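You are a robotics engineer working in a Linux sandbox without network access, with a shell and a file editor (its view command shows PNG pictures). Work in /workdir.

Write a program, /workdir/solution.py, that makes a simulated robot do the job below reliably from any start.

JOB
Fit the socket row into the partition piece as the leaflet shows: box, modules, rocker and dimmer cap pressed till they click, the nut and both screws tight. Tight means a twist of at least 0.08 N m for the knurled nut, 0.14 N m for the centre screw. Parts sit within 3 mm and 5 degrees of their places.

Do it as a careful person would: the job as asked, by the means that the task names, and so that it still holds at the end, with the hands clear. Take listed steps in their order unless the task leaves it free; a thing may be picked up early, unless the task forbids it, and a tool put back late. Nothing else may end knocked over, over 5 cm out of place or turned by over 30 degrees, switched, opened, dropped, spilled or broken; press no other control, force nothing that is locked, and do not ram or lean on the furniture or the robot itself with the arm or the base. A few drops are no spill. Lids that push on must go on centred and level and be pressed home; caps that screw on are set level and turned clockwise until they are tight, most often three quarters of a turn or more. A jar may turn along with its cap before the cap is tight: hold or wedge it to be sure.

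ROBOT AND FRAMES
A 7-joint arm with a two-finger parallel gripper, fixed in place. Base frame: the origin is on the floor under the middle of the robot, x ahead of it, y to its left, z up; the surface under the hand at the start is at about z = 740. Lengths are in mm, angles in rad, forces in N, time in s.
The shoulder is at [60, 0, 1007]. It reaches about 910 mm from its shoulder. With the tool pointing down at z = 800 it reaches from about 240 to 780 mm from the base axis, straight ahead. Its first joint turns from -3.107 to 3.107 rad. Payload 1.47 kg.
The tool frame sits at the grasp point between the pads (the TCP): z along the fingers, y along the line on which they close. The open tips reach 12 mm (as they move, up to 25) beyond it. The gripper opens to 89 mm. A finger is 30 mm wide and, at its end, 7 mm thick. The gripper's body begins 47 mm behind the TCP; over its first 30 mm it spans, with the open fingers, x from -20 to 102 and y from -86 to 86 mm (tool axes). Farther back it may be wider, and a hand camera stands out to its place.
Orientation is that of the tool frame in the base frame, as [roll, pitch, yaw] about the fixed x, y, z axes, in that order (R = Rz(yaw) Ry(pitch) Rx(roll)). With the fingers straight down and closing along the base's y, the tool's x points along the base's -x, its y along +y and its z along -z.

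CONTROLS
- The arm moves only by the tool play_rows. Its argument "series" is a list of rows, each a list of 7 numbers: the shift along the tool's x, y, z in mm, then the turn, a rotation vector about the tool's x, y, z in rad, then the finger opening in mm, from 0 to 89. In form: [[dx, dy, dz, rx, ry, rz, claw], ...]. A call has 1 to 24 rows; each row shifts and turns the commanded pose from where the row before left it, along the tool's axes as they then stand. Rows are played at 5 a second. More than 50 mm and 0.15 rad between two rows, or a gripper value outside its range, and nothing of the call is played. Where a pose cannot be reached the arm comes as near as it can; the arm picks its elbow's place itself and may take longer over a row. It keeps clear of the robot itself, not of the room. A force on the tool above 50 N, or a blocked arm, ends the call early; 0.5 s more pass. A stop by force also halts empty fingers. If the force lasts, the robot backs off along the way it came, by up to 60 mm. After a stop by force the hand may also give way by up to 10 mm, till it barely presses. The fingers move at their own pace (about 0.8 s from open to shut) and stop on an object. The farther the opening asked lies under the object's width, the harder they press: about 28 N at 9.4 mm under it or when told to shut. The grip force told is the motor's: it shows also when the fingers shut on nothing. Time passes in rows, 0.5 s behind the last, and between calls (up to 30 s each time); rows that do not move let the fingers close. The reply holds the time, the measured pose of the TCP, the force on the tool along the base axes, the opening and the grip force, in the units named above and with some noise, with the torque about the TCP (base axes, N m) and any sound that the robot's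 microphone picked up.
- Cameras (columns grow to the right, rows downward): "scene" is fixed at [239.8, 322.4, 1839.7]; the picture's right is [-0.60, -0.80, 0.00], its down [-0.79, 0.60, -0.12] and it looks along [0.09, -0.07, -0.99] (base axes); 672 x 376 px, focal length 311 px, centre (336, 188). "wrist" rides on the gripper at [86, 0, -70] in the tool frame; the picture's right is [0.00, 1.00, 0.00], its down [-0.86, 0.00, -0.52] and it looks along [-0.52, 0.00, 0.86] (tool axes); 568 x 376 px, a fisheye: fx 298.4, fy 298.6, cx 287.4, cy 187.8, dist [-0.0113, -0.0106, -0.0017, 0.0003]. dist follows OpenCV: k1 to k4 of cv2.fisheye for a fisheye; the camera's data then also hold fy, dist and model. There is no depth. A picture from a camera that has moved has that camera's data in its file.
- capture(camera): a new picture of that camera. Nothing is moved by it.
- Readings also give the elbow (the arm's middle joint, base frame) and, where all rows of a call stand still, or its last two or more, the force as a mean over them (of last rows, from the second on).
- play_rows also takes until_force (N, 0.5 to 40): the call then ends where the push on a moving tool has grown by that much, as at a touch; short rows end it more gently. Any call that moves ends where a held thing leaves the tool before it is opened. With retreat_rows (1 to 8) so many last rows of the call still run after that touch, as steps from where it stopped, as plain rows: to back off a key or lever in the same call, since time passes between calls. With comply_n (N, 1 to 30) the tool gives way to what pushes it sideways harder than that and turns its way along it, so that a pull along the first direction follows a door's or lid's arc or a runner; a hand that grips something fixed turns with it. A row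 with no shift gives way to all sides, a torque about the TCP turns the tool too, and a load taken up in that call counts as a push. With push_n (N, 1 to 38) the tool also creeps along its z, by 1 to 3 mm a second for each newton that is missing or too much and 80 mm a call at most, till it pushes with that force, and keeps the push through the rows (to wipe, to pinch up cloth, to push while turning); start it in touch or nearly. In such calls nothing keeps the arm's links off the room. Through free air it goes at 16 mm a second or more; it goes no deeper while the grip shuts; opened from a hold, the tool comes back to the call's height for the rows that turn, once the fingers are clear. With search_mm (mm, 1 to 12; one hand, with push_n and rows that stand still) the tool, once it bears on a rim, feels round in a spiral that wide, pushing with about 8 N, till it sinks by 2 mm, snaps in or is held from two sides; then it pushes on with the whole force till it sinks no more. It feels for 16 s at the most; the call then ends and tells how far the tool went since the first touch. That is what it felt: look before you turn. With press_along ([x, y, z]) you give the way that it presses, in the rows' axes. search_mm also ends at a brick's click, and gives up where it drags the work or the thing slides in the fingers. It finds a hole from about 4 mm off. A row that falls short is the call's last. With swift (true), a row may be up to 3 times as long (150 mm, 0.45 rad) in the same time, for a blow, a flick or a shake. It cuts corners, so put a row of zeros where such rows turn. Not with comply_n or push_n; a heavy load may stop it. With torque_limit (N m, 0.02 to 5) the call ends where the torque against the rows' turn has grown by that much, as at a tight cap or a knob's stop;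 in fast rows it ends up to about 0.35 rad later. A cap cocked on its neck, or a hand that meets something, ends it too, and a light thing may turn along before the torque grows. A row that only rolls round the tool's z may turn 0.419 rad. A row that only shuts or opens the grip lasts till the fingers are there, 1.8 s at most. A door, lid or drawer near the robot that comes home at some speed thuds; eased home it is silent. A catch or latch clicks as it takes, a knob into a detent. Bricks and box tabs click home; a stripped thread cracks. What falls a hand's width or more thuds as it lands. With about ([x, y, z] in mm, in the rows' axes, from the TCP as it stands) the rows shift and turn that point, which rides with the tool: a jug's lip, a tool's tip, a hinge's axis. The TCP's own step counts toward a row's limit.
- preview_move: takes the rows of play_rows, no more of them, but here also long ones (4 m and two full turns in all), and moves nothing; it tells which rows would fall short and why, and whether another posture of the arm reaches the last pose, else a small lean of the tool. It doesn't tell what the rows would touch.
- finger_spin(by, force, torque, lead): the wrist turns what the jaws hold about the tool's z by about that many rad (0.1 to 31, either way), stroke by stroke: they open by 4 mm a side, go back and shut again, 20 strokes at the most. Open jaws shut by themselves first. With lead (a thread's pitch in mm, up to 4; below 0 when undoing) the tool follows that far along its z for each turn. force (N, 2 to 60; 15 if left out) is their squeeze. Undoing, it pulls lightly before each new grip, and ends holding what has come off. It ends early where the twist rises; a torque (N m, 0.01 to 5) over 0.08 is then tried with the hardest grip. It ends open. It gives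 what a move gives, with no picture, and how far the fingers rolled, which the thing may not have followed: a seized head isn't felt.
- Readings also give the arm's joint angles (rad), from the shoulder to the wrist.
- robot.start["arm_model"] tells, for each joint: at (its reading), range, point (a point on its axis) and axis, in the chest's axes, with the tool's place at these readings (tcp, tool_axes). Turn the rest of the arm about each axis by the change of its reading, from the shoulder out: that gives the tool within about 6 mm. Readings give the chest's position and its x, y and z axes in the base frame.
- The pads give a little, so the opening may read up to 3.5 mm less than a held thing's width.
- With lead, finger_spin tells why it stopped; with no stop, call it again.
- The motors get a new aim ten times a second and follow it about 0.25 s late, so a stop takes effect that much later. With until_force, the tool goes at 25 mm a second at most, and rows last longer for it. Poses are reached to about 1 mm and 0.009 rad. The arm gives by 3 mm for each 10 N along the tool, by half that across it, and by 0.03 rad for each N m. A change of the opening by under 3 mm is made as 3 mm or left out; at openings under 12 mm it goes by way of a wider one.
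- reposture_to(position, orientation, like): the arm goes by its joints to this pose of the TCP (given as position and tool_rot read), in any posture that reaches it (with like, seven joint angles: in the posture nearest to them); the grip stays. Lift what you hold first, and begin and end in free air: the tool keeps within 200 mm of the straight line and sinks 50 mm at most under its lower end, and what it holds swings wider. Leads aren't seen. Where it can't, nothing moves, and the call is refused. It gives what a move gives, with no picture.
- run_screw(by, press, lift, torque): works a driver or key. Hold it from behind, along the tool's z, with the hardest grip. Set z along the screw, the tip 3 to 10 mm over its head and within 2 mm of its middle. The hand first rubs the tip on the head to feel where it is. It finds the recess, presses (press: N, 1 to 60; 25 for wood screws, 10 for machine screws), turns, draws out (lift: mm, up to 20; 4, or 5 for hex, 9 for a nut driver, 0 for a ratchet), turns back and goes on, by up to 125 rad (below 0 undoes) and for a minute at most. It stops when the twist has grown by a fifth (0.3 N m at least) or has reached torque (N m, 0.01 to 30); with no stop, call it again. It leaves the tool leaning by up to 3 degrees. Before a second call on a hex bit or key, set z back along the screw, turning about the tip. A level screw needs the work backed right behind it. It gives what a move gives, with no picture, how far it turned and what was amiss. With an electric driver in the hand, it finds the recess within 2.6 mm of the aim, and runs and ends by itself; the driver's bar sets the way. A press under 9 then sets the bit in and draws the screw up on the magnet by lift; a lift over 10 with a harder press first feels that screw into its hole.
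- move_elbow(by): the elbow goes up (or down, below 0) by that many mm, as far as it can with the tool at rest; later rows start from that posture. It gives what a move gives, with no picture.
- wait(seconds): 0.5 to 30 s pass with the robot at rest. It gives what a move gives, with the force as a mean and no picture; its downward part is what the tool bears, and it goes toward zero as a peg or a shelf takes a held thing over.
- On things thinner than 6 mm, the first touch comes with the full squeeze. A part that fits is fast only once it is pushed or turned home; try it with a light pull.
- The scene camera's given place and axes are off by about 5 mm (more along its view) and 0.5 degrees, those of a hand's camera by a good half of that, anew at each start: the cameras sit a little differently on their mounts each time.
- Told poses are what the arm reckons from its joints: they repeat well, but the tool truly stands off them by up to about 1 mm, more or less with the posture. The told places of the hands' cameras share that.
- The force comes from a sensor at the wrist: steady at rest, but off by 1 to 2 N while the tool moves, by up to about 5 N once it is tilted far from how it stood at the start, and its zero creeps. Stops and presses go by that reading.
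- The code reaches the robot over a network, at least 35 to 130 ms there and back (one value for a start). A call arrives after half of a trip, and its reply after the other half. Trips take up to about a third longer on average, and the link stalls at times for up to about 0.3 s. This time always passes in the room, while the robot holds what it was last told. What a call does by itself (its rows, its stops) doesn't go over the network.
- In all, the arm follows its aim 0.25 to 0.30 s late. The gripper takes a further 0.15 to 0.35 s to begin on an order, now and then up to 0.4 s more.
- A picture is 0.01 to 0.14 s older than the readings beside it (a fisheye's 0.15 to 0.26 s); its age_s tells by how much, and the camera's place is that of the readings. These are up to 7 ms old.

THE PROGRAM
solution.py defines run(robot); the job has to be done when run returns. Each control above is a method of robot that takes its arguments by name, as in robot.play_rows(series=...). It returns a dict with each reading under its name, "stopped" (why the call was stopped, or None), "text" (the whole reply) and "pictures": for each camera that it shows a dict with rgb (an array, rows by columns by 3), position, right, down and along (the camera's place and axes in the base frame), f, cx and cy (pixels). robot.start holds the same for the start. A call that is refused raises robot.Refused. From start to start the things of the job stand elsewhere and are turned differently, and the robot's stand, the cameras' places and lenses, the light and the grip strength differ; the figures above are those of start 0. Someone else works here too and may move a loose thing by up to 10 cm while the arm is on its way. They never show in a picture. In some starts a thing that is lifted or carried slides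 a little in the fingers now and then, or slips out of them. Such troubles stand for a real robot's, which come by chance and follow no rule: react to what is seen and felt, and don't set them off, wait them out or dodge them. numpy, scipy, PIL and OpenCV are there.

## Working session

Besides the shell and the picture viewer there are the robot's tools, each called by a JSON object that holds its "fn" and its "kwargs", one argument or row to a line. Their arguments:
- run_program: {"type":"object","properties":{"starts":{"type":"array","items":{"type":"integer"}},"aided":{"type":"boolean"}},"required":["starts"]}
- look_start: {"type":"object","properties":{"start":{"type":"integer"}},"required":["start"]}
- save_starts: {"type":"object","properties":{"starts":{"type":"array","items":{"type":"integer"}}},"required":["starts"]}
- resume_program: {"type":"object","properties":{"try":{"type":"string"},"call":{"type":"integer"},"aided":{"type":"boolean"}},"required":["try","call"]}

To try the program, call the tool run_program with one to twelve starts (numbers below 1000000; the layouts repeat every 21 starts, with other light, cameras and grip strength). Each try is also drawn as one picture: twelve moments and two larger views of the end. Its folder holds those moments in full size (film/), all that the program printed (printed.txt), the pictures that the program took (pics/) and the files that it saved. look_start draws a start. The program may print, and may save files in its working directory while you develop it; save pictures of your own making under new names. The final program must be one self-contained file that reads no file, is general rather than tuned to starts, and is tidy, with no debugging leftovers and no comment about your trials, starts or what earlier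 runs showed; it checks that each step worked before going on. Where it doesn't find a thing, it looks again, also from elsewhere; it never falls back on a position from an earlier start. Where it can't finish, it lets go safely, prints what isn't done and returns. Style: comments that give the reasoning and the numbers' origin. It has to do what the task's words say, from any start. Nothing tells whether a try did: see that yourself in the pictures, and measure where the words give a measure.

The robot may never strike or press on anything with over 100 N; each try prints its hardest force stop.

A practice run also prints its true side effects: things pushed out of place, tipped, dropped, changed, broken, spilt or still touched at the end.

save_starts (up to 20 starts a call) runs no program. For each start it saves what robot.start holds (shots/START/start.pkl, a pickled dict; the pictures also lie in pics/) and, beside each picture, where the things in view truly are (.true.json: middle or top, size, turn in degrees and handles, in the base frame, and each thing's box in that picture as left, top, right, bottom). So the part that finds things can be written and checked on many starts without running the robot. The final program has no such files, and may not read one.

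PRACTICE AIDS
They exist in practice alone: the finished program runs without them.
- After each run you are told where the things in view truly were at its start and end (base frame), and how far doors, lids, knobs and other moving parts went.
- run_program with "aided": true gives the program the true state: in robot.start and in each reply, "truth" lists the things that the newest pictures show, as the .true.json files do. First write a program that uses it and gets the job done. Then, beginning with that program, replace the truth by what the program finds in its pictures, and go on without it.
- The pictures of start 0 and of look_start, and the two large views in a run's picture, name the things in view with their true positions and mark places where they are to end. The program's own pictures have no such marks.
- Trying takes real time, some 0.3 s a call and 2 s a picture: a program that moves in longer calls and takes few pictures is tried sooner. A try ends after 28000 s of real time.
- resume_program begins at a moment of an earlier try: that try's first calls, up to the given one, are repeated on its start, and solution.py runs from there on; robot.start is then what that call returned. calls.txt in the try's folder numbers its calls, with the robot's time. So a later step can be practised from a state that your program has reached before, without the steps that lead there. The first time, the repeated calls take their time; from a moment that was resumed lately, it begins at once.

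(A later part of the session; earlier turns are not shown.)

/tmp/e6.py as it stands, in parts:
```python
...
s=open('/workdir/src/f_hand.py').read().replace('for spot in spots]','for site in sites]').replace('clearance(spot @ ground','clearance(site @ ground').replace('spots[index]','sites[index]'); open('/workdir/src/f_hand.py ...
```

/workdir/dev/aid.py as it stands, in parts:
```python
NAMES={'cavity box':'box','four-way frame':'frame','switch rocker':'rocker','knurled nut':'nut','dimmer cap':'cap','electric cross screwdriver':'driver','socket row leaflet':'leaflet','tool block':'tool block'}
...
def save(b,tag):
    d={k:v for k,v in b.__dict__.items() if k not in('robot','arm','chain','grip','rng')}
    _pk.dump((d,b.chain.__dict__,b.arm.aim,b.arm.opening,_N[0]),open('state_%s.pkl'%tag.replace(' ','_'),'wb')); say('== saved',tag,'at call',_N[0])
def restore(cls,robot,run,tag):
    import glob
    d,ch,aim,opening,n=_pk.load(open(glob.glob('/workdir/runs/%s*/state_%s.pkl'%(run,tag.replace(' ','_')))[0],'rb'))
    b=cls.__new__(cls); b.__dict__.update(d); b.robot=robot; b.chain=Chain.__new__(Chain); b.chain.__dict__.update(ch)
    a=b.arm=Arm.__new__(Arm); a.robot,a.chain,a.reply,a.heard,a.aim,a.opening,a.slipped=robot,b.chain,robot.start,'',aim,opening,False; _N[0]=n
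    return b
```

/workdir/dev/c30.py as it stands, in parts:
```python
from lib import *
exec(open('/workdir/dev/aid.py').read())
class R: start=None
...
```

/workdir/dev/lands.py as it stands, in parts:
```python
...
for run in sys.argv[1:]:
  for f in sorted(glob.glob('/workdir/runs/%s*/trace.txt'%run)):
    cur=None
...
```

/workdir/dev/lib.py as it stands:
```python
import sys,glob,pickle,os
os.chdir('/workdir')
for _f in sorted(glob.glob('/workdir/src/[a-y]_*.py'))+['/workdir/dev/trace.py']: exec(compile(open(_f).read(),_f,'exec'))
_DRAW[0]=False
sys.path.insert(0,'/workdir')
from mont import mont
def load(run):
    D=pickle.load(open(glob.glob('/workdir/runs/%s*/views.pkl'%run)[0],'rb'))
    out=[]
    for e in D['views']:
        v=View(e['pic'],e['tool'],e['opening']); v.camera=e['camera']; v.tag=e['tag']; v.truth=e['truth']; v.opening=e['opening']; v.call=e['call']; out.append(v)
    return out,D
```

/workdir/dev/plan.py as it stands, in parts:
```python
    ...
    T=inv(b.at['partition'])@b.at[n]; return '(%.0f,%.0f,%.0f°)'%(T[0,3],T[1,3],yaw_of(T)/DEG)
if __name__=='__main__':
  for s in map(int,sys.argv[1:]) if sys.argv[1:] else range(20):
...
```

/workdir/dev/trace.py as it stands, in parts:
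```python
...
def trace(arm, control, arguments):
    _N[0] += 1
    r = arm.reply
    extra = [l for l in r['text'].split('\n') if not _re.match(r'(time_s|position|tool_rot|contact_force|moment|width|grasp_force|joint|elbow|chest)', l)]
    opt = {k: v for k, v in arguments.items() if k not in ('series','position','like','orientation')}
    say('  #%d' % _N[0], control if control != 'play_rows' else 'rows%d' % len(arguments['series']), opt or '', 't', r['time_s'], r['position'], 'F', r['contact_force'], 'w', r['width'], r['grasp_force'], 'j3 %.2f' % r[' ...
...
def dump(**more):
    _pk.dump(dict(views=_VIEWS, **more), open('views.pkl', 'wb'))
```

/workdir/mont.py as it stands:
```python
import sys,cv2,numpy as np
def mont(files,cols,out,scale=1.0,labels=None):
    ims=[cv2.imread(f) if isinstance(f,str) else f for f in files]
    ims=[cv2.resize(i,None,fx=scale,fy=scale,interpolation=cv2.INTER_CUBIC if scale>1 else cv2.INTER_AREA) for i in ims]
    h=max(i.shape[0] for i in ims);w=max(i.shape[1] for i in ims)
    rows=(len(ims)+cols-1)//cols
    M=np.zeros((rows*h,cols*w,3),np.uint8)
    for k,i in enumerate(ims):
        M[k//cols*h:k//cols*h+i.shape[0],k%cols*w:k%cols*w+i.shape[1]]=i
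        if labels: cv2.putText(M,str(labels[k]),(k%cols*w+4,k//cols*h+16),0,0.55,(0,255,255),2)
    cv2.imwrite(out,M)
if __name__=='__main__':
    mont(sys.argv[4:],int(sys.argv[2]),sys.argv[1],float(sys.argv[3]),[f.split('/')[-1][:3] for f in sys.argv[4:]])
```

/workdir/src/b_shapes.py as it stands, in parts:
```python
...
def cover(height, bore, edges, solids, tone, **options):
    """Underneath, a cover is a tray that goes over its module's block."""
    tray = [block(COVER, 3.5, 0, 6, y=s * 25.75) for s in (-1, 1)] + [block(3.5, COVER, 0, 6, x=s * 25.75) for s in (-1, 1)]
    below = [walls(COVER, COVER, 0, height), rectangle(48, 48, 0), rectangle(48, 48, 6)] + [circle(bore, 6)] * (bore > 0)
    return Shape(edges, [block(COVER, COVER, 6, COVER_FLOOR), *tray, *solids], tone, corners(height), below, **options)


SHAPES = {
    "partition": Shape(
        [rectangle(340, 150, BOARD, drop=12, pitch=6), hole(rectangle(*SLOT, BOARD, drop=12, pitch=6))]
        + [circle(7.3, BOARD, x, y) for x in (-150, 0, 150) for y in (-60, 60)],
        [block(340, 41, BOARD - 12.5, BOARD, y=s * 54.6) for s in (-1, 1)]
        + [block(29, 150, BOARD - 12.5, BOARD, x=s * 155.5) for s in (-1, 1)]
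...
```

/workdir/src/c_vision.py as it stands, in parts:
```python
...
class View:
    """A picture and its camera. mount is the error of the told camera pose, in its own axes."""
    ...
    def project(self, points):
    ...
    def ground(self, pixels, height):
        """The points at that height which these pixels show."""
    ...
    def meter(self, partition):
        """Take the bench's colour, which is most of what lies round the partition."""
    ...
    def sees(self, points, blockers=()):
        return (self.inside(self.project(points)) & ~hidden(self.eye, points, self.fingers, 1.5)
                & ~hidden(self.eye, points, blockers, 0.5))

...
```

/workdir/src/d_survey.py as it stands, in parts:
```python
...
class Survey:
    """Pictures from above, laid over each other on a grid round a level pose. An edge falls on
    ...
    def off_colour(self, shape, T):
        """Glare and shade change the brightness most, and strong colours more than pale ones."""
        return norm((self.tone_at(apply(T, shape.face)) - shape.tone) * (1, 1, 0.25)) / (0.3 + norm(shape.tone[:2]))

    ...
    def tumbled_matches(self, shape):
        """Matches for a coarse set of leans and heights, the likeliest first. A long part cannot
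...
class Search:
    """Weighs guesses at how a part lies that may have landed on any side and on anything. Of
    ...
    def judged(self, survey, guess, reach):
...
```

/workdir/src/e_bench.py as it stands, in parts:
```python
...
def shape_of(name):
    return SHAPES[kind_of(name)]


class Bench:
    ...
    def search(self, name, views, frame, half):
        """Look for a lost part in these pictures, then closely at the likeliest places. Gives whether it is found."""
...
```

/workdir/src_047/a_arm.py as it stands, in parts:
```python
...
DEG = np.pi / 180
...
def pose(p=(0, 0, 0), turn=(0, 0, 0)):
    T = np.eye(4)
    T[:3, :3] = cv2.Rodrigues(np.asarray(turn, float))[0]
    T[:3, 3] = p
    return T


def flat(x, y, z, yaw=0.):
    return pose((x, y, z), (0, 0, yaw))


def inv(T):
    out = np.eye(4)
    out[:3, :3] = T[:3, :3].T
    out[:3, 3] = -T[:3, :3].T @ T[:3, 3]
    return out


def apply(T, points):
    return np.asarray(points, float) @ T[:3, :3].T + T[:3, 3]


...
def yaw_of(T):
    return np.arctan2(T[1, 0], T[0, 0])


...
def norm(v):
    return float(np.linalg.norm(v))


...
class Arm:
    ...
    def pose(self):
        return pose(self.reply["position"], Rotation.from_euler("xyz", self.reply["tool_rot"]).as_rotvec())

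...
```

```bash
cd /workdir; cat > dev/rec.sh <<'E'
#!/bin/bash
# rec.sh run : recovery lines
for f in /workdir/runs/$1*/trace.txt; do echo "== $(basename $(dirname $f))"; grep -a -E "^(INJECT|FOUND|TROUBLE [^i]|FAILED|close|guess|dropped in|set down|bad width|rake|moved|grip .*False cost [2-9][0-9])" $f | sed -E 's/([0-9]\.[0-9])[0-9]+( |$|,|\])/\1\2/g; s/array//g; s/ +/ /g' | cut -c1-${2:-130}; done
E
chmod +x dev/rec.sh; sed -i 's/(\[0-9\]\\.\[0-9\])\[0-9\]+/([0-9]\\.[0-9][0-9])[0-9]+/' dev/rec.sh; dev/rec.sh 048_start42 | head -90
```

```text
== 048_start42
INJECT power module [-131.01 0.43 158.75] 59.99
dropped in? 0.43 0.15
guess power module merit 0.24 [424.29 417.71 799.3 ] tilt 3
close merit 0.21 share 0.85 [424.17 417.68 798.73] tilt 2
guess power module merit 0.24 [424.29 417.71 799.3 ] tilt 3
close merit 0.21 share 0.84 [424.17 417.67 798.73] tilt 2
guess power module merit 0.24 [424.29 417.72 799.29] tilt 3
close merit 0.21 share 0.85 [424.17 417.67 798.73] tilt 2
guess power module merit 0.24 [424.29 417.71 799.3 ] tilt 3
close merit 0.21 share 0.84 [424.17 417.67 798.73] tilt 2
guess power module merit 0.24 [424.28 417.71 799.3 ] tilt 3
close merit 0.21 share 0.85 [424.18 417.67 798.73] tilt 2
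FOUND power module (([424.18, 417.67, 798.73]), 2) truth ([425.0, 417.0, 799.0], 3, 130.0) cpu 29
INJECT switch module [192.88 47.3 149.96] 59.99
guess switch module merit 0.53 [782.6 264.1 758.71] tilt 179
close merit 0.41 share 0.82 [782.62 264.02 759.36] tilt 179
guess switch module merit 0.53 [782.6 264.1 758.7] tilt 179
FOUND switch module (([782.62, 264.02, 759.36]), 179) truth ([783.0, 263.0, 759.0], 180, -81.0) cpu 24
grip switch module heading -90.00 lean 50.30 opening 62.0 tool [-0. 13.61 -9.86] 38 False cost 52.42
set down -0.38 roll 90.0 lean 39.76
guess switch module merit -0.09 [234.6 210.44 780.06] tilt 117
guess switch module merit 0.05 [402.88 138.97 783.62] tilt 75
close merit -0.50 share 0.28 [398.45 133.45 759.95] tilt 72
guess switch module merit -0.04 [390.68 143.95 765.14] tilt 74
guess switch module merit -0.02 [217.65 325.08 783.67] tilt 74
FOUND switch module None truth ([450.0, 193.0, 766.0], 59, 90.0) cpu 128
TROUBLE the switch module is not found
guess switch module merit -0.05 [395.36 158.34 782.76] tilt 89
guess switch module merit -0.00 [216.25 323.64 776.8 ] tilt 73
FOUND switch module None truth ([450.0, 193.0, 766.0], 59, 90.0) cpu 104
TROUBLE the switch module is not found
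guess switch module merit -0.08 [152.55 402.91 788.7 ] tilt 90
guess switch module merit -0.04 [216.53 325.88 783.53] tilt 73
FOUND switch module None truth ([450.0, 193.0, 766.0], 59, 90.0) cpu 115
TROUBLE the switch module is not found
FAILED the switch module the switch module is not found
TROUBLE a thing slipped out of the fingers
guess frame merit 0.49 [258.25 436.99 745.43] tilt 1
close merit 0.38 share 0.82 [258.46 436.71 745.57] tilt 0
guess frame merit 0.49 [258.24 436.99 745.4 ] tilt 1
FOUND frame (([258.49, 436.64, 745.66]), 0) truth ([259.0, 436.0, 746.0], 0, 44.0) cpu 117
set down -0.07 roll 0.0 lean 23.56
INJECT data cover [-78.58 13.59 158.29] 59.99
dropped in? 0.43 0.21
guess data cover merit 0.37 [481.43 435.34 819.21] tilt 25
close merit 0.34 share 0.93 [481.24 435.28 819.54] tilt 26
guess data cover merit 0.36 [481.42 435.35 819.2 ] tilt 25
close merit 0.34 share 0.93 [481.24 435.27 819.55] tilt 26
guess data cover merit 0.36 [481.42 435.35 819.19] tilt 25
close merit 0.34 share 0.93 [481.24 435.28 819.53] tilt 25
guess data cover merit 0.36 [481.43 435.34 819.21] tilt 25
close merit 0.34 share 0.93 [481.23 435.27 819.55] tilt 26
guess data cover merit 0.36 [481.43 435.34 819.19] tilt 25
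close merit 0.34 share 0.93 [481.24 435.27 819.55] tilt 26
FOUND data cover (([481.24, 435.27, 819.55]), 26) truth ([482.0, 434.0, 821.0], 25, 141.0) cpu 29
grip data cover heading -90.00 lean 24.77 opening 71.0 tool [ 0. -2.42 25.86] 55.0 False cost 24.98
set down 0.27 roll 0.0 lean 50.13
TROUBLE a thing slipped out of the fingers
guess data cover merit 0.43 [268.81 462.78 746.61] tilt 1
close merit 0.37 share 0.88 [269.43 462.59 746.21] tilt 1
guess data cover merit 0.43 [268.83 462.79 746.55] tilt 1
FOUND data cover (([269.29, 462.66, 746.17]), 0) truth ([270.0, 462.0, 747.0], 0, 97.0) cpu 18
INJECT rocker [-54.38 49.02 158.37] 59.99
guess rocker merit 0.51 [556.56 564.85 747.96] tilt 179
close merit 0.50 share 1.00 [556.52 565.48 746.77] tilt 179
guess rocker merit 0.51 [556.48 564.89 748.01] tilt 179
FOUND rocker (([556.52, 565.48, 746.86]), 179) truth ([558.0, 565.0, 747.0], 180, 111.0) cpu 37
grip rocker heading 180.0 lean 39.23 opening 71.0 tool [ 16.89 0. -13.53] 55.0 False cost 57.20
set down -0.37 roll 90.0 lean 50.10
guess rocker merit 0.48 [283.74 465.88 767.47] tilt 90
close merit 0.38 share 0.93 [284.3 466.11 768.57] tilt 89
guess rocker merit 0.47 [283.75 466.43 767.53] tilt 90
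FOUND rocker (([284.3 , 466.11, 768.57]), 89) truth ([285.0, 466.0, 767.0], 90, -91.0) cpu 34
grip rocker heading -90.00 lean 9.39 opening 71.0 tool [ 0. 4.79 15.57] 55.0 False cost 28.53
set down -0.67 roll 19.99 lean 59.71
guess rocker merit 0.28 [308.13 490.14 744.37] tilt 5
close merit 0.33 share 0.97 [308.54 490.53 744.71] tilt 2
guess rocker merit 0.28 [308.11 490.11 744.44] tilt 5
close merit 0.33 share 0.96 [308.56 490.53 744.69] tilt 2
guess rocker merit 0.28 [308.12 490.13 744.39] tilt 5
close merit 0.33 share 0.97 [308.54 490.53 744.7 ] tilt 2
guess rocker merit 0.28 [308.15 490.14 744.37] tilt 5
close merit 0.33 share 0.96 [308.54 490.53 744.73] tilt 2
guess rocker merit 0.28 [308.13 490.14 744.37] tilt 5
close merit 0.33 share 0.96 [308.58 490.5 744.71] tilt 1
FOUND rocker (([308.55, 490.59, 745.05]), 0) truth ([309.0, 490.0, 747.0], 0, -135.0) cpu 33
TROUBLE the rocker does not click
TROUBLE the rocker does not click
TROUBLE the rocker does not click
```

```bash
cd /workdir; cat > dev/rec.sh <<'E'
#!/bin/bash
# rec.sh run [pattern]: recovery lines
for f in /workdir/runs/$1*/trace.txt; do echo "== $(basename $(dirname $f))"; grep -a -E "^(INJECT|FOUND|TROUBLE [^i]|TROUBLE in r|FAILED|dropped in|set down|bad width|rake|moved|grip .*False cost [2-9][0-9]$2)" $f | sed -E 's/([0-9]\.[0-9])[0-9]+( |$|,|\])/\1\2/g; s/array//g; s/ +/ /g; s/heading .* lean/lean/; s/opening.*\]//; s/[()]//g; s/\.0([],])/\1/g' | uniq | cut -c1-130; done
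E
dev/rec.sh 048_start42 | tail -17; dev/rec.sh 048_start46; dev/rec.sh 048_start51; dev/rec.sh 048_start52
```

```text
FOUND nut [551.2, 293.7, 821.1], 14 truth [552, 293, 822], 15, -8.0 cpu 21
set down 0.0 roll 0.0 lean 11.9
INJECT cap [115.4 20.4 139.5] 0.0
dropped in? 0.1 0.7
FOUND cap [661.6, 340, 750.9], 178 truth [662, 339, 751], 180, 75.0 cpu 24
grip cap lean 1.7  36 False cost 61.8
set down 1.2 roll 119.9 lean 60.0
FOUND cap [187.4, 552.8, 750.6], 180 truth [189, 552, 751], 180, -47.0 cpu 22
grip cap lean 60.4  36 False cost 50.8
set down 0.4 roll 80.0 lean 39.8
FOUND cap None truth [303, 445, 757], 86, 48.0 cpu 105
TROUBLE the cap is not found
FOUND cap None truth [303, 445, 757], 86, 48.0 cpu 80
TROUBLE the cap is not found
FOUND cap None truth [303, 445, 757], 86, 48.0 cpu 82
TROUBLE the cap is not found
FAILED the cap the cap is not found
== 048_start46
set down 0.3 roll 0.0 lean 0.0
INJECT box [ 9.1 -76.9 104.6] 0.0
FOUND box [425.3, 244.7, 763.5], 0 truth [425, 244, 765], 0, 135.0 cpu 107
set down -0.0 roll 0.0 lean 11.7
INJECT switch module [151.4 -32.9 104.8] 0.0
FOUND switch module [621.5, 151.8, 758.9], 0 truth [621, 151, 759], 0, 20.0 cpu 21
INJECT dimmer module [139.8 -7.4 148.8] 40.0
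dropped in? 0.2 0.0
FOUND dimmer module [572.9 , 271.7, 820.7], 48 truth [573, 271, 821], 49, 10.0 cpu 34
grip dimmer module lean 27.0  70 False cost 33.4
TROUBLE a pose is out of reach
grip dimmer module lean 27.0  70 False cost 33.4
TROUBLE a pose is out of reach
grip dimmer module lean 27.0  70 False cost 33.4
TROUBLE a pose is out of reach
FAILED the dimmer module a pose is out of reach
set down 0.4 roll 0.0 lean 0.3
TROUBLE the frame has shifted in the fingers
set down 11.2 roll 0.0 lean 0.1
set down 10.8 roll 0.0 lean 0.1
TROUBLE in recover there is no free place for the frame
set down 7.4 roll 0.0 lean 0.1
set down 9.3 roll 0.0 lean 0.1
TROUBLE in recover there is no free place for the frame
set down 8.0 roll 0.0 lean 0.1
set down 8.7 roll 0.0 lean 0.1
TROUBLE in recover there is no free place for the frame
FAILED the frame the frame has shifted in the fingers
== 048_start51
set down 0.4 roll 0.0 lean 0.1
rake first screw [-0.1 70. 0. ] 40.0
FOUND first screw [ 494.1, -123.3, 744.7], 0 truth None cpu 1
grip first screw lean 8.537736462515939e-07  9.0 False cost 27.1
set down -1.7 roll 0.0 lean 0.1
bad width 0.0
FOUND power module [ 769.6, -376.9, 759.4], 0 truth [769, -378, 759], 0, 115.0 cpu 26
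set down -0.5 roll 0.0 lean 35.6
INJECT data module [123.5 -18.8 142.6] 40.0
FOUND data module [ 495.8, -174.7, 810], 40 truth [495, -175, 810], 40, -31.0 cpu 27
grip data module lean 26.0  70 False cost 33.4
set down 0.1 roll 0.0 lean 40.0
set down 0.6 roll 0.0 lean 0.1
INJECT frame [-175.1 -56.3 135] 0.0
FOUND frame [429.1, 130.3, 776.3 ], 54 truth [429, 130, 776], 54, 1.0 cpu 122
grip frame lean 3.5  24 False cost 28.3
set down -0.1 roll 19.9 lean 30.0
FOUND frame [385.8, 183.8, 746.7], 0 truth [385, 183, 746], 0, 0.0 cpu 115
INJECT socket cover [-280.2 -93.4 112.5] 0.0
FOUND socket cover [394.8, 217.1, 747.7], 0 truth [394, 216, 747], 0, 160.0 cpu 37
INJECT data cover [-131.5 29.7 115.3] 0.0
FOUND data cover [539.9, 88.8, 820.6], 26 truth [539, 88, 821], 25, -82.0 cpu 32
grip data cover lean 25.5  55.0 False cost 22.5
set down 0.4 roll 0.0 lean 0.9
set down -1.7 roll 0.0 lean 11.7
INJECT rocker [-118.3 8.6 150.1] 40.0
FOUND rocker [629.5, -35.1, 747.6], 180 truth None cpu 27
grip rocker lean 59.8  55.0 False cost 53.1
TROUBLE a pose is out of reach
grip rocker lean 59.8  55.0 False cost 53.1
TROUBLE a pose is out of reach
grip rocker lean 59.8  55.0 False cost 53.1
TROUBLE a pose is out of reach
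FAILED the rocker a pose is out of reach
INJECT dimmer cover [ 8.9 36.9 170] 40.0
FOUND dimmer cover [ 617.3, -114, 745.2], 0 truth None cpu 27
TROUBLE the dimmer cover does not go into its place
set down 0.3 roll 0.0 lean 1.9
TROUBLE the dimmer cover does not go into its place
set down 0.3 roll 0.0 lean 2.0
TROUBLE the dimmer cover does not go into its place
set down -0.4 roll 0.0 lean 6.4
FAILED the dimmer cover the dimmer cover does not go into its place
INJECT nut [118.7 16.7 179.8] 40.0
FOUND nut [ 553.7, -130, 806.3], 2 truth None cpu 18
TROUBLE there is no room to grip the nut
FAILED the nut there is no room to grip the nut
INJECT cap [188.0 36.1 171.3 ] 40.0
FOUND cap [ 396.1, -335.3, 751.4], 177 truth None cpu 23
grip cap lean 37.4  36 False cost 50.9
set down 3.4 roll 80.0 lean 58.0
FOUND cap None truth None cpu 92
TROUBLE the cap is not found
FOUND cap None truth None cpu 78
TROUBLE the cap is not found
FOUND cap None truth None cpu 84
TROUBLE the cap is not found
FAILED the cap the cap is not found
== 048_start52
TROUBLE the arm fell short of a pose
TROUBLE a thing slipped out of the fingers
FOUND box [ 494.2, -109.4, 806], 5 truth [494, -109, 808], 5, -90.0 cpu 104
TROUBLE there is no room to grip the box
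FAILED the box there is no room to grip the box
```

```bash
cd /workdir; dev/rec.sh 048_start43;  dev/rec.sh 048_start50
```

```text
== 048_start43
set down 0.3 roll 0.0 lean 0.0
FOUND box [308.9, -9.8, 763.4], 0 truth [308, 3, 765], 0, -87.0 cpu 121
INJECT box [ -3.1 -30.8 116] 0.0
dropped in? 0.3 0.4
FOUND box [493.7, -10.1, 809], 34 truth [494, -10, 810], 34, -90.0 cpu 350
grip box lean 24.3  2 False cost 23.0
set down 12.1 roll 0.0 lean 10.0
set down 0.7 roll 0.0 lean 10.1
INJECT power module [-100.5 1.3 112.3] 0.0
dropped in? 0.6 0.1
FOUND power module [495.1, 94.7, 801], 5 truth [495, 94, 801], 5, -90.0 cpu 32
INJECT data module [ 55.3 1.3 108.1] 0.0
FOUND data module [494.4, -56.5, 807.8], 31 truth [494, -57, 808], 32, 52.0 cpu 39
grip data module lean 29.2  70 False cost 31.8
set down -3.2 roll 19.9 lean 33.3
FOUND data module [ 344.2, -144.6, 758.9], 0 truth [344, -145, 759], 0, -90.0 cpu 27
INJECT dimmer module [ 247.7 -108.4 149.3 ] 59.9
FOUND dimmer module None truth [405, -376, 763], 136, 98.0 cpu 144
TROUBLE the dimmer module is not found
FOUND dimmer module None truth [405, -376, 763], 136, 98.0 cpu 132
TROUBLE the dimmer module is not found
FOUND dimmer module None truth [405, -376, 763], 136, 98.0 cpu 116
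TROUBLE the dimmer module is not found
FAILED the dimmer module the dimmer module is not found
set down 56.8 roll 0.0 lean 0.1
set down 0.2 roll 0.0 lean 0.9
INJECT frame [-103.0 -32.4 135.3] 0.0
FOUND frame [460, 96.8, 817.1], 11 truth [460, 96, 817], 11, -62.0 cpu 82
INJECT socket cover [-279.4 -64.3 112.8] 0.0
FOUND socket cover [430.6 , 269.2, 747.6], 0 truth [431, 269, 747], 0, -78.0 cpu 44
INJECT rocker [-92.9 131.3 151.7] 40.0
FOUND rocker [673, 58.1, 748.1], 179 truth None cpu 20
grip rocker lean 29.5  55.0 False cost 58.9
grip rocker lean 29.5  55.0 False cost 59.5
grip rocker lean 29.5  55.0 False cost 59.7
grip rocker lean 29.5  55.0 False cost 59.8
grip rocker lean 29.5  55.0 False cost 59.9
grip rocker lean 29.5  55.0 False cost 59.6
grip rocker lean 29.5  55.0 False cost 59.5
set down 0.0 roll 100.0 lean 50.0
FOUND rocker [ 330.6, -290.3, 748.8], 177 truth None cpu 34
grip rocker lean 36.8  55.0 False cost 50.7
set down 6.2 roll 80.0 lean 58.8
set down 6.4 roll 80.0 lean 58.9
set down 6.2 roll 80.0 lean 58.8
FOUND rocker [416.6, 383. , 747.4], 179 truth None cpu 18
grip rocker lean 40.1  55.0 False cost 52.0
grip rocker lean 40.1  55.0 False cost 51.7
grip rocker lean 40.2  55.0 False cost 51.7
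TROUBLE a thing slipped out of the fingers
FOUND rocker [348.4, 271.7, 746], 0 truth [348, 271, 747], 0, 77.0 cpu 16
INJECT dimmer cover [-52.5 63.8 169.8] 40.0
FOUND dimmer cover [641.9 , 14.3, 745.3], 0 truth [642, 14, 744], 180, -43.0 cpu 24
TROUBLE the dimmer cover sits askew
TROUBLE there is no room to grip the dimmer cover
FAILED the dimmer cover there is no room to grip the dimmer cover
INJECT nut [151.0 58.1 187.8 ] 40.0
FOUND nut [484.3, 494.5, 752.4], 74 truth [628, -200, 750], 90, 27.0 cpu 51
grip nut lean 5.6  21 False cost 31.5
FOUND nut [577. , 614.2, 758.1 ], 83 truth [628, -200, 750], 90, 27.0 cpu 15
grip nut lean 24.8  21 False cost 39.3
FOUND nut [695.6, 788.1, 752.6], 53 truth [628, -200, 750], 90, 27.0 cpu 18
TROUBLE there is no room to grip the nut
FAILED the nut there is no room to grip the nut
INJECT cap [-56.7 -45.1 134.9] 0.0
FOUND cap None truth [271, 173, 757], 86, -44.0 cpu 110
TROUBLE the cap is not found
FOUND cap None truth [271, 173, 757], 86, -44.0 cpu 75
TROUBLE the cap is not found
FOUND cap None truth [271, 173, 757], 86, -44.0 cpu 84
TROUBLE the cap is not found
FAILED the cap the cap is not found
== 048_start50
grip first screw lean 0.0  9.0 False cost 25.3
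set down -1.6 roll 8.537736462515939e-07 lean 2.0878213633885978e-05
INJECT data module [ 68.5 -6.6 107.5] 0.0
FOUND data module [ 345.4, -354.2, 808.6 ], 33 truth [345, -354, 808], 33, 5.0 cpu 39
grip data module lean 23.0  70 False cost 33.3
set down 10.4 roll 8.537736462515939e-07 lean 41.1
set down 10.6 roll 8.537736462515939e-07 lean 41.1
set down 9.7 roll 8.537736462515939e-07 lean 41.7
FOUND data module [ 576.6 , -335.6, 760], 0 truth [576, -336, 759], 0, -135.0 cpu 22
INJECT dimmer module [126.2 -12.4 110.1] 0.0
dropped in? 0.3 1.3
FOUND dimmer module [ 254.8, -410.8, 834.3], 3 truth [255, -411, 833], 3, -65.0 cpu 25
TROUBLE the dimmer module is not seen in its place
dropped in? 0.7 0.1
FOUND dimmer module [ 305.3, -394.8, 812.6], 3 truth [305, -395, 812], 3, -135.0 cpu 35
set down 0.2 roll 8.537736462515939e-07 lean 0.3
INJECT socket cover [-111. -0.5 122.6 ] 0.0
dropped in? 0.2 0.2
FOUND socket cover None truth [456, -243, 823], 1, 48.0 cpu 195
TROUBLE the socket cover is not found
FOUND socket cover None truth [456, -243, 823], 1, 48.0 cpu 157
TROUBLE the socket cover is not found
FOUND socket cover None truth [456, -243, 823], 1, 48.0 cpu 151
TROUBLE the socket cover is not found
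FAILED the socket cover the socket cover is not found
INJECT data cover [-32.1 23.7 120.6] 0.0
dropped in? 0.3 0.3
FOUND data cover [ 421.5, -318.1, 822.8], 1 truth [421, -318, 822], 2, -156.0 cpu 38
grip rocker lean 35.9  55.0 False cost 21.9
set down -3.6 roll 8.537736462515939e-07 lean 37.1
TROUBLE a thing slipped out of the fingers
FOUND rocker [484.2, -92.4, 746.1], 0 truth [483, -92, 747], 0, 46.0 cpu 35
INJECT nut [108.2 16.0 140.4] 0.0
FOUND nut [ 313.9 , -409.5, 824.1], 2 truth [314, -410, 823], 0, -132.0 cpu 16
set down 0.0 roll 8.537736462515939e-07 lean 12.2
INJECT cap [167.2 46.1 144.6 ] 0.0
FOUND cap [ 294.1, -472.3, 814.4], 0 truth [294, -472, 814], 0, 42.0 cpu 28
```

```bash
cd /workdir/dev; cat > r1.py <<'E'
from lib import *
import re
exec(open('/workdir/dev/aid.py').read())
def cases(run):
    """each find_again: name, view indices, state before, truth"""
    L=open(glob.glob('/workdir/runs/%s*/trace.txt'%run)[0]).read().split('\n'); out=[]; caps=[]; state=None; kinds=[]
    for l in L:
        m=re.match(r'== saved (.*) at call',l)
        if m: state=m.group(1).replace(' ','_')
        m=re.match(r'  #\d+ capture (\d+) (.*)',l)
        if m: caps.append(int(m.group(1)))
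        if l.startswith(('TROUBLE','set down','dropped in','== saved','bad width')): caps=[]
        if l.startswith('FOUND'):
            name=re.match(r'FOUND ([a-z ]+?) (\(|None)',l).group(1); out.append(dict(name=name,views=caps,state=state,line=l)); caps=[]
    return out
def state(run,tag):
    return pickle.load(open(glob.glob('/workdir/runs/%s*/state_%s.pkl'%(run,tag))[0],'rb'))[0]
def truth(V,idx,name):
    for i in idx[::-1]:
        for t in V[i].truth or ():
            if NAMES.get(t['name'],t['name'])==name: return t
if __name__=='__main__':
    ims=[];lab=[]
    for a in sys.argv[1:]:
        run,k=a.split(':'); V,D=load(run); c=cases(run)[int(k)]; t=truth(V,c['views'],c['name']); p=np.array(t['centre'] if t else eval(os.environ['P']))
        vs=sorted([i for i in c['views'] if V[i].sees(p[None])[0]],key=lambda i:norm(V[i].eye-p))[:4]
        print(a,c['name'],len(c['views']),t and (t['centre'],t['tilt']),vs)
        for i in vs:
            u=V[i].project(p); h=int(max(30,SHAPES[c['name']].length*0.9)*298/norm(V[i].eye-p))
            ims.append(cv2.resize(cv2.getRectSubPix(V[i].data['rgb'][...,::-1].copy(),(2*h,2*h),tuple(u)),(240,240),interpolation=cv2.INTER_CUBIC)); lab.append('%s v%d'%(a[-5:],i))
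    mont(ims,4,'v/a.png',1.0,lab)
E
python3 - <<'E'
import sys; sys.path.insert(0,'/workdir/dev')
from r1 import *
for r in ('42','43','50','51','46','52'):
    print(r,[(i,c['name'],len(c['views']),'None' in c['line'].split('truth')[0]) for i,c in enumerate(cases('048_start'+r))])
E
```

```text
42 [(0, 'power module', 8, False), (1, 'switch module', 8, False), (2, 'switch module', 32, True), (3, 'switch module', 24, True), (4, 'switch module', 24, True), (5, 'frame', 8, False), (6, 'data cover', 8, False), (7, 'data cover', 8, False), (8, 'rocker', 8, False), (9, 'rocker', 8, False), (10, 'rocker', 8, False), (11, 'dimmer cover', 8, False), (12, 'nut', 8, False), (13, 'cap', 8, False), (14, 'cap', 8, False), (15, 'cap', 41, True), (16, 'cap', 33, True), (17, 'cap', 30, True)]
43 [(0, 'box', 10, False), (1, 'box', 23, False), (2, 'power module', 8, False), (3, 'data module', 8, False), (4, 'data module', 8, False), (5, 'dimmer module', 38, True), (6, 'dimmer module', 30, True), (7, 'dimmer module', 30, True), (8, 'frame', 8, False), (9, 'socket cover', 8, False), (10, 'rocker', 8, False), (11, 'rocker', 8, False), (12, 'rocker', 8, False), (13, 'rocker', 8, False), (14, 'dimmer cover', 8, False), (15, 'nut', 29, False), (16, 'nut', 12, False), (17, 'nut', 12, False), (18, 'cap', 47, True), (19, 'cap', 39, True), (20, 'cap', 36, True)]
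50 [(0, 'data module', 8, False), (1, 'data module', 9, False), (2, 'dimmer module', 8, False), (3, 'dimmer module', 8, False), (4, 'socket cover', 41, True), (5, 'socket cover', 33, True), (6, 'socket cover', 36, True), (7, 'data cover', 8, False), (8, 'rocker', 8, False), (9, 'nut', 8, False), (10, 'cap', 8, False)]
51 [(0, 'first screw', 6, False), (1, 'power module', 9, False), (2, 'data module', 8, False), (3, 'frame', 8, False), (4, 'frame', 8, False), (5, 'socket cover', 8, False), (6, 'data cover', 8, False), (7, 'rocker', 8, False), (8, 'dimmer cover', 8, False), (9, 'nut', 8, False), (10, 'cap', 8, False), (11, 'cap', 44, True), (12, 'cap', 33, True), (13, 'cap', 33, True)]
46 [(0, 'box', 8, False), (1, 'switch module', 8, False), (2, 'dimmer module', 8, False)]
52 [(0, 'box', 8, False)]
```

```bash
cd /workdir/dev; python3 r1.py 048_start42:2 048_start43:5 048_start42:15 048_start43:15 048_start50:4 048_start43:14
```

```text
bash: 10713 Killed                     python3 r1.py 048_start42:2 048_start43:5 048_start42:15 048_start43:15 048_start50:4 048_start43:14
```

View /workdir/v/a.png

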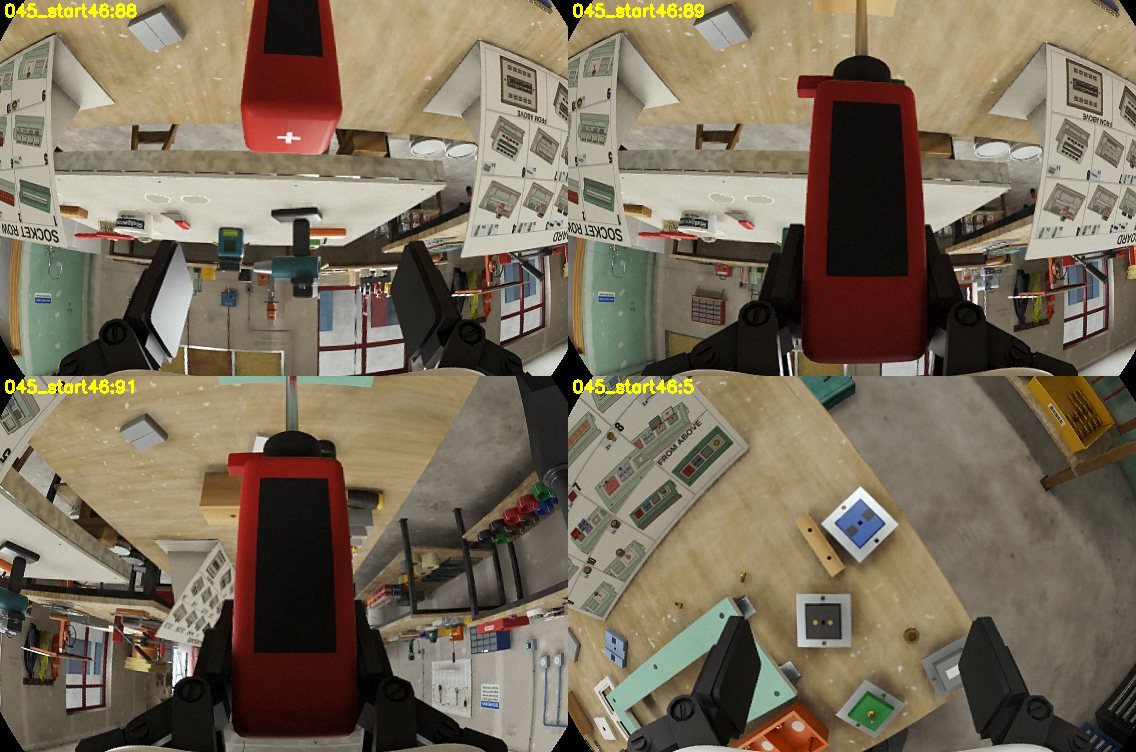

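```bash
cd /workdir/dev; free -g | head -2; mkdir -p cases; cat > mkcases.py <<'E'
from r1 import *
for run in sys.argv[1:]:
    E=pickle.load(open(glob.glob('/workdir/runs/%s*/views.pkl'%run)[0],'rb'))['views']; last=None
    for k,c in enumerate(cases(run)):
        none='None' in c['line'].split('truth')[0]
        if none and last==(c['name'],True): continue
        last=(c['name'],none); t=None
        for i in c['views']:
            for u in E[i]['truth'] or ():
                if NAMES.get(u['name'],u['name'])==c['name']: t=u
        d=state(run,c['state']); at=dict(d['at']); at.pop(c['name'],None)
        pickle.dump(dict(name=c['name'],views=[{k:v for k,v in E[i].items() if k!='truth'} for i in c['views']],at=at,fitted=d['fitted'],level=d['level'],truth=t,line=c['line']),open('/workdir/dev/cases/%s_%02d.pkl'%(run.replace('_start','_'),k),'wb'))
    del E
E
for r in 42 43 46 50 51 52; do python3 mkcases.py 048_start$r; done; ls cases | wc -l; du -sh cases; df -h /workdir | tail -1
cat > cs.py <<'E'
from lib import *
def case(tag,n=99):
    c=pickle.load(open('/workdir/dev/cases/%s.pkl'%tag,'rb')); V=[]
    for e in c['views'][:n]:
        v=View(e['pic'],e['tool'],e['opening']); v.camera=e['camera']; V.append(v.meter(c['at']['partition']))
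    c['V']=V; return c
if __name__=='__main__':
    ims=[];lab=[]
    for a in sys.argv[1:]:
        c=case(a); V=c['V']; t=c['truth']; p=np.array(t['centre'])
        vs=sorted([i for i in range(len(V)) if V[i].sees(p[None])[0]],key=lambda i:norm(V[i].eye-p))[:3]
        print(a,c['name'],len(V),t['centre'],t['tilt'],vs)
        for i in vs:
            u=V[i].project(p); h=int(max(25,min(150,SHAPES[c['name']].length*0.85))*298/norm(V[i].eye-p))
            ims.append(cv2.resize(cv2.getRectSubPix(V[i].data['rgb'][...,::-1].copy(),(2*h,2*h),tuple(u)),(200,200),interpolation=cv2.INTER_CUBIC)); lab.append('%s v%d'%(a[-5:],i))
    mont(ims,6,'v/a.png',1.0,lab)
E
python3 cs.py 048_42_02 048_43_05 048_42_15 048_43_15 048_50_04 048_43_14 048_43_18 048_42_14
```

```text
               total        used        free      shared  buff/cache   available
Mem:               3           0           3           0           0           3
56
422M	cases
/dev/vda        252G  9.2G   72G  12% /
048_42_02 switch module 32 [450.0, 193.0, 766.0] 59 [18, 17, 19]
048_43_05 dimmer module 38 [405.0, -376.0, 763.0] 136 [5, 7, 6]
048_42_15 cap 41 [303.0, 445.0, 757.0] 86 [38, 40, 20]
048_43_15 nut 29 [628.0, -200.0, 750.0] 90 [5, 6, 7]
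048_50_04 socket cover 41 [456.0, -243.0, 823.0] 1 [40, 5, 7]
048_43_14 dimmer cover 8 [642.0, 14.0, 744.0] 180 [5, 7, 6]
048_43_18 cap 47 [271.0, 173.0, 757.0] 86 [7, 5, 28]
048_42_14 cap 8 [189.0, 552.0, 751.0] 180 [5, 7, 6]
```

View /workdir/v/a.png

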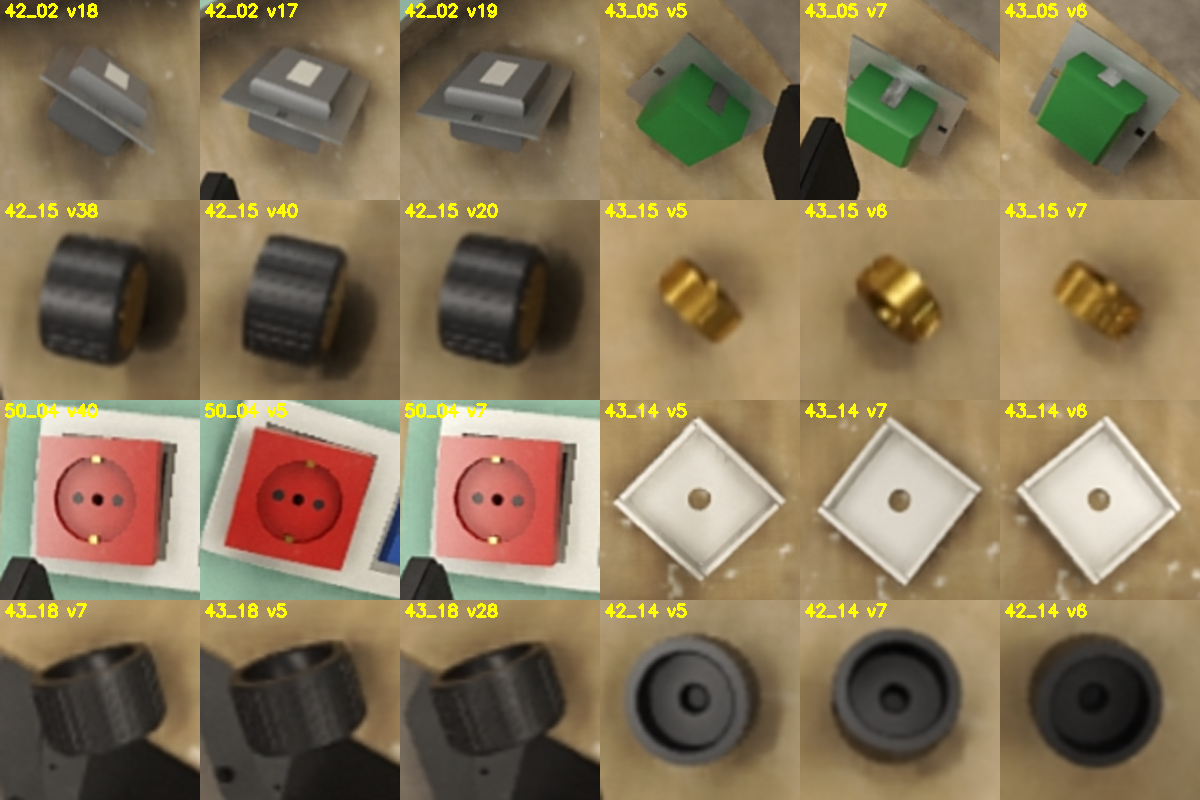

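```bash
cd /workdir/dev; cat > r2.py <<'E'
from cs import *
import time
def setup(c,n=5,half=240):
    name=c['name']; sh=SHAPES[name]; at=c['at']; V=c['V'][:n]
    cen=np.mean([v.ground(np.array([v.data['cx'],v.data['cy']]),c['level']) for v in V],0)
    frame=flat(*cen[:2],c['level'],yaw_of(at['partition']))
    S=Survey(V,frame,(half,half),np.clip(sh.length/20,1.5,3.5))
    sol=lambda ns:np.concatenate([at[n]@shape_of(n).solids for n in ns])
    se=Search(sh,c['level'],sol(at),sol([n for n in at if n in c['fitted'] or n=='partition']))
    S.cover(at['leaflet']@SHAPES['leaflet'].solids,[(shape_of(n),T) for n,T in at.items()])
    return S,se
def mid(sh,P): return apply(P,(0,0,sh.height/2))
def tilt(P): return np.arccos(np.clip(P[2,2],-1,1))/DEG
if __name__=='__main__':
  for a in sys.argv[1:]:
    c=case(a,8); S,se=setup(c); sh=SHAPES[c['name']]; t=c['truth']; p=np.array(t['centre'])
    G=[pose(p)@flat(0,0,0,y*DEG)@pose(turn=(t['tilt']*DEG,0,0))@flat(0,0,-sh.height/2,q*DEG) for y in range(0,360,10) for q in ((0,90) if sh.turn!=(0,0) else (0,))]
    F=sorted((se.judged(S,g,5.) for g in G),key=lambda f:-f.merit); f=F[0]
    print(a,c['name'],'from truth: merit %.2f share %.2f str %.2f n %d colour %.2f'%(f.merit,f.share,f.strength,f.count,S.off_colour(sh,f.pose)),mid(sh,f.pose)-p,tilt(f.pose),t['tilt'],'local off',(inv(S.frame)@f.pose)[:2,3])
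    M=S.tumbled_matches(sh.tumbled)
    print('   coarse ranks',[(i,round(tilt(P))) for i,P in enumerate(M) if norm(mid(sh,P)-p)<15][:6])
    pickle.dump(f.pose,open('/workdir/dev/cache/true_%s.pkl'%a,'wb'))
E
export OMP_NUM_THREADS=1 OPENBLAS_NUM_THREADS=1; (python3 r2.py 048_42_02 048_43_05 048_42_15 > /tmp/o1 2>&1 & python3 r2.py 048_43_15 048_50_04 048_43_14 >/tmp/o2 2>&1; wait); cat /tmp/o1 /tmp/o2
```

```text
048_42_02 switch module from truth: merit 0.18 share 0.70 str 0.41 n 973 colour 0.16 [-0.55  0.59 -0.11] 57.94406312039997 59 local off [ 2.69 -3.86]
   coarse ranks [(46, 45), (57, 49)]
048_43_05 dimmer module from truth: merit 0.22 share 0.73 str 0.43 n 1026 colour 0.09 [ 0.31  0.23 -0.29] 135.2788162431802 136 local off [97.61 17.4 ]
   coarse ranks [(0, 135), (1, 158), (5, 158), (7, 157), (8, 45), (11, 180)]
048_42_15 cap from truth: merit 0.31 share 0.81 str 0.50 n 385 colour 0.05 [-2.01  1.32  0.18] 93.84123734934899 86 local off [21.63  3.22]
   coarse ranks [(4, 23), (5, 135), (8, 45), (10, 135), (13, 45), (18, 23)]
048_43_15 nut from truth: merit 0.34 share 0.78 str 0.54 n 206 colour 0.20 [0.51 0.52 0.79] 90.62042463511422 90 local off [34.89 74.96]
   coarse ranks [(2, 135), (6, 0), (12, 180), (13, 158), (14, 45), (15, 23)]
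048_50_04 socket cover from truth: merit 0.12 share 0.94 str 0.38 n 464 colour 0.09 [0.74 0.53 0.31] 0.4759148118485538 1 local off [-0.07  0.75]
   coarse ranks [(3, 180), (4, 0), (5, 31), (6, 135), (7, 135), (8, 31)]
048_43_14 dimmer cover from truth: merit 0.55 share 0.86 str 0.69 n 866 colour 0.05 [-0.03  0.5   1.43] 176.83686418239262 180 local off [27.25 84.83]
   coarse ranks [(0, 0), (1, 23), (2, 180), (3, 22), (4, 22), (5, 158)]
```

```bash
cd /workdir; python3 - <<'E'
import glob,re,numpy as np
for f in sorted(glob.glob('runs/048*/trace.txt')):
    cl=[]
    for l in open(f):
        if l.startswith('close'):
            m=re.match(r'close merit (\S+) share (\S+) \[(.*)\] tilt (\d+)',l); cl.append((float(m[1]),float(m[2]),np.array(m[3].split(),float),int(m[4])))
        if l.startswith('FOUND'):
            name=re.match(r'FOUND ([a-z ]+?) (\(|None)',l)[1]; m=re.search(r'truth \(\[(.*?)\], (\d+)',l)
            if m and cl:
                p=np.array(eval(m[1])); t=int(m[2])
                ok=[c for c in cl if np.linalg.norm(c[2]-p)<5 and (abs(c[3]-t)<12 or name=='nut')]; near=[c for c in cl if np.linalg.norm(c[2]-p)<30 and not any(c is o for o in ok)]; far=[c for c in cl if np.linalg.norm(c[2]-p)>=30]
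                s=lambda L:'%.2f/%.2f'%max(L,key=lambda c:c[0])[:2] if L else '-'
                print(f[14:16],name[:9],t,s(ok),s(near),s(far),end=' | ')
            cl=[]
    print()
E
```

```text
42 power mod 3 0.21/0.85 - - | 42 switch mo 180 0.41/0.82 - - | 42 switch mo 59 - - -0.50/0.28 | 42 frame 0 0.38/0.82 - - | 42 data cove 25 0.34/0.93 - - | 42 data cove 0 0.37/0.88 - - | 42 rocker 180 0.50/1.00 - - | 42 rocker 90 0.38/0.93 - - | 42 rocker 0 0.33/0.97 - - | 42 dimmer co 24 0.24/0.88 - - | 42 nut 15 0.30/1.00 - - | 42 cap 180 0.29/0.98 - - | 42 cap 180 0.33/0.98 - - | 42 cap 86 - 0.12/0.63 0.07/0.65 | 42 cap 86 - 0.11/0.60 0.05/0.52 | 42 cap 86 - 0.11/0.55 - | 
43 box 0 0.17/0.59 0.18/0.60 - | 43 box 34 0.28/0.82 0.12/0.66 - | 43 power mod 5 0.24/0.88 - - | 43 data modu 32 0.34/0.88 - - | 43 data modu 0 0.47/0.91 - - | 43 dimmer mo 136 0.12/0.66 0.04/0.48 - | 43 dimmer mo 136 0.12/0.67 0.03/0.48 - | 43 dimmer mo 136 0.11/0.64 0.03/0.48 - | 43 frame 11 0.30/0.89 - - | 43 socket co 0 0.34/0.92 - - | 43 rocker 0 0.34/0.95 - - | 43 dimmer co 180 - 0.32/0.77 - | 43 nut 90 0.09/0.54 0.11/0.52 0.22/0.64 | 43 nut 90 - - 0.23/0.68 | 43 nut 90 - - 0.17/0.72 | 43 cap 86 - 0.11/0.58 0.06/0.68 | 43 cap 86 - 0.09/0.59 0.14/0.78 | 43 cap 86 - 0.11/0.62 0.14/0.65 | 
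46 box 0 0.46/0.89 - - | 46 switch mo 0 0.46/0.89 - - | 46 dimmer mo 49 0.21/0.86 - - | 
50 data modu 33 0.33/0.88 - - | 50 data modu 0 0.51/0.97 - - | 50 dimmer mo 3 0.39/0.94 - - | 50 dimmer mo 3 0.15/0.88 - - | 50 socket co 1 0.15/0.93 - -0.02/0.48 | 50 socket co 1 0.14/0.91 - -0.15/0.45 | 50 socket co 1 0.15/0.89 - -0.01/0.53 | 50 data cove 2 0.18/0.93 - - | 50 rocker 0 0.34/0.94 - - | 50 nut 0 0.32/0.91 - - | 50 cap 0 0.35/0.97 - - | 
51 power mod 0 0.43/0.89 - - | 51 data modu 40 0.25/0.85 - - | 51 frame 54 0.19/0.68 0.13/0.48 - | 51 frame 0 0.37/0.82 - - | 51 socket co 0 0.31/0.94 - - | 51 data cove 25 0.28/0.87 - - | 
52 box 5 0.38/0.98 - - | 
```

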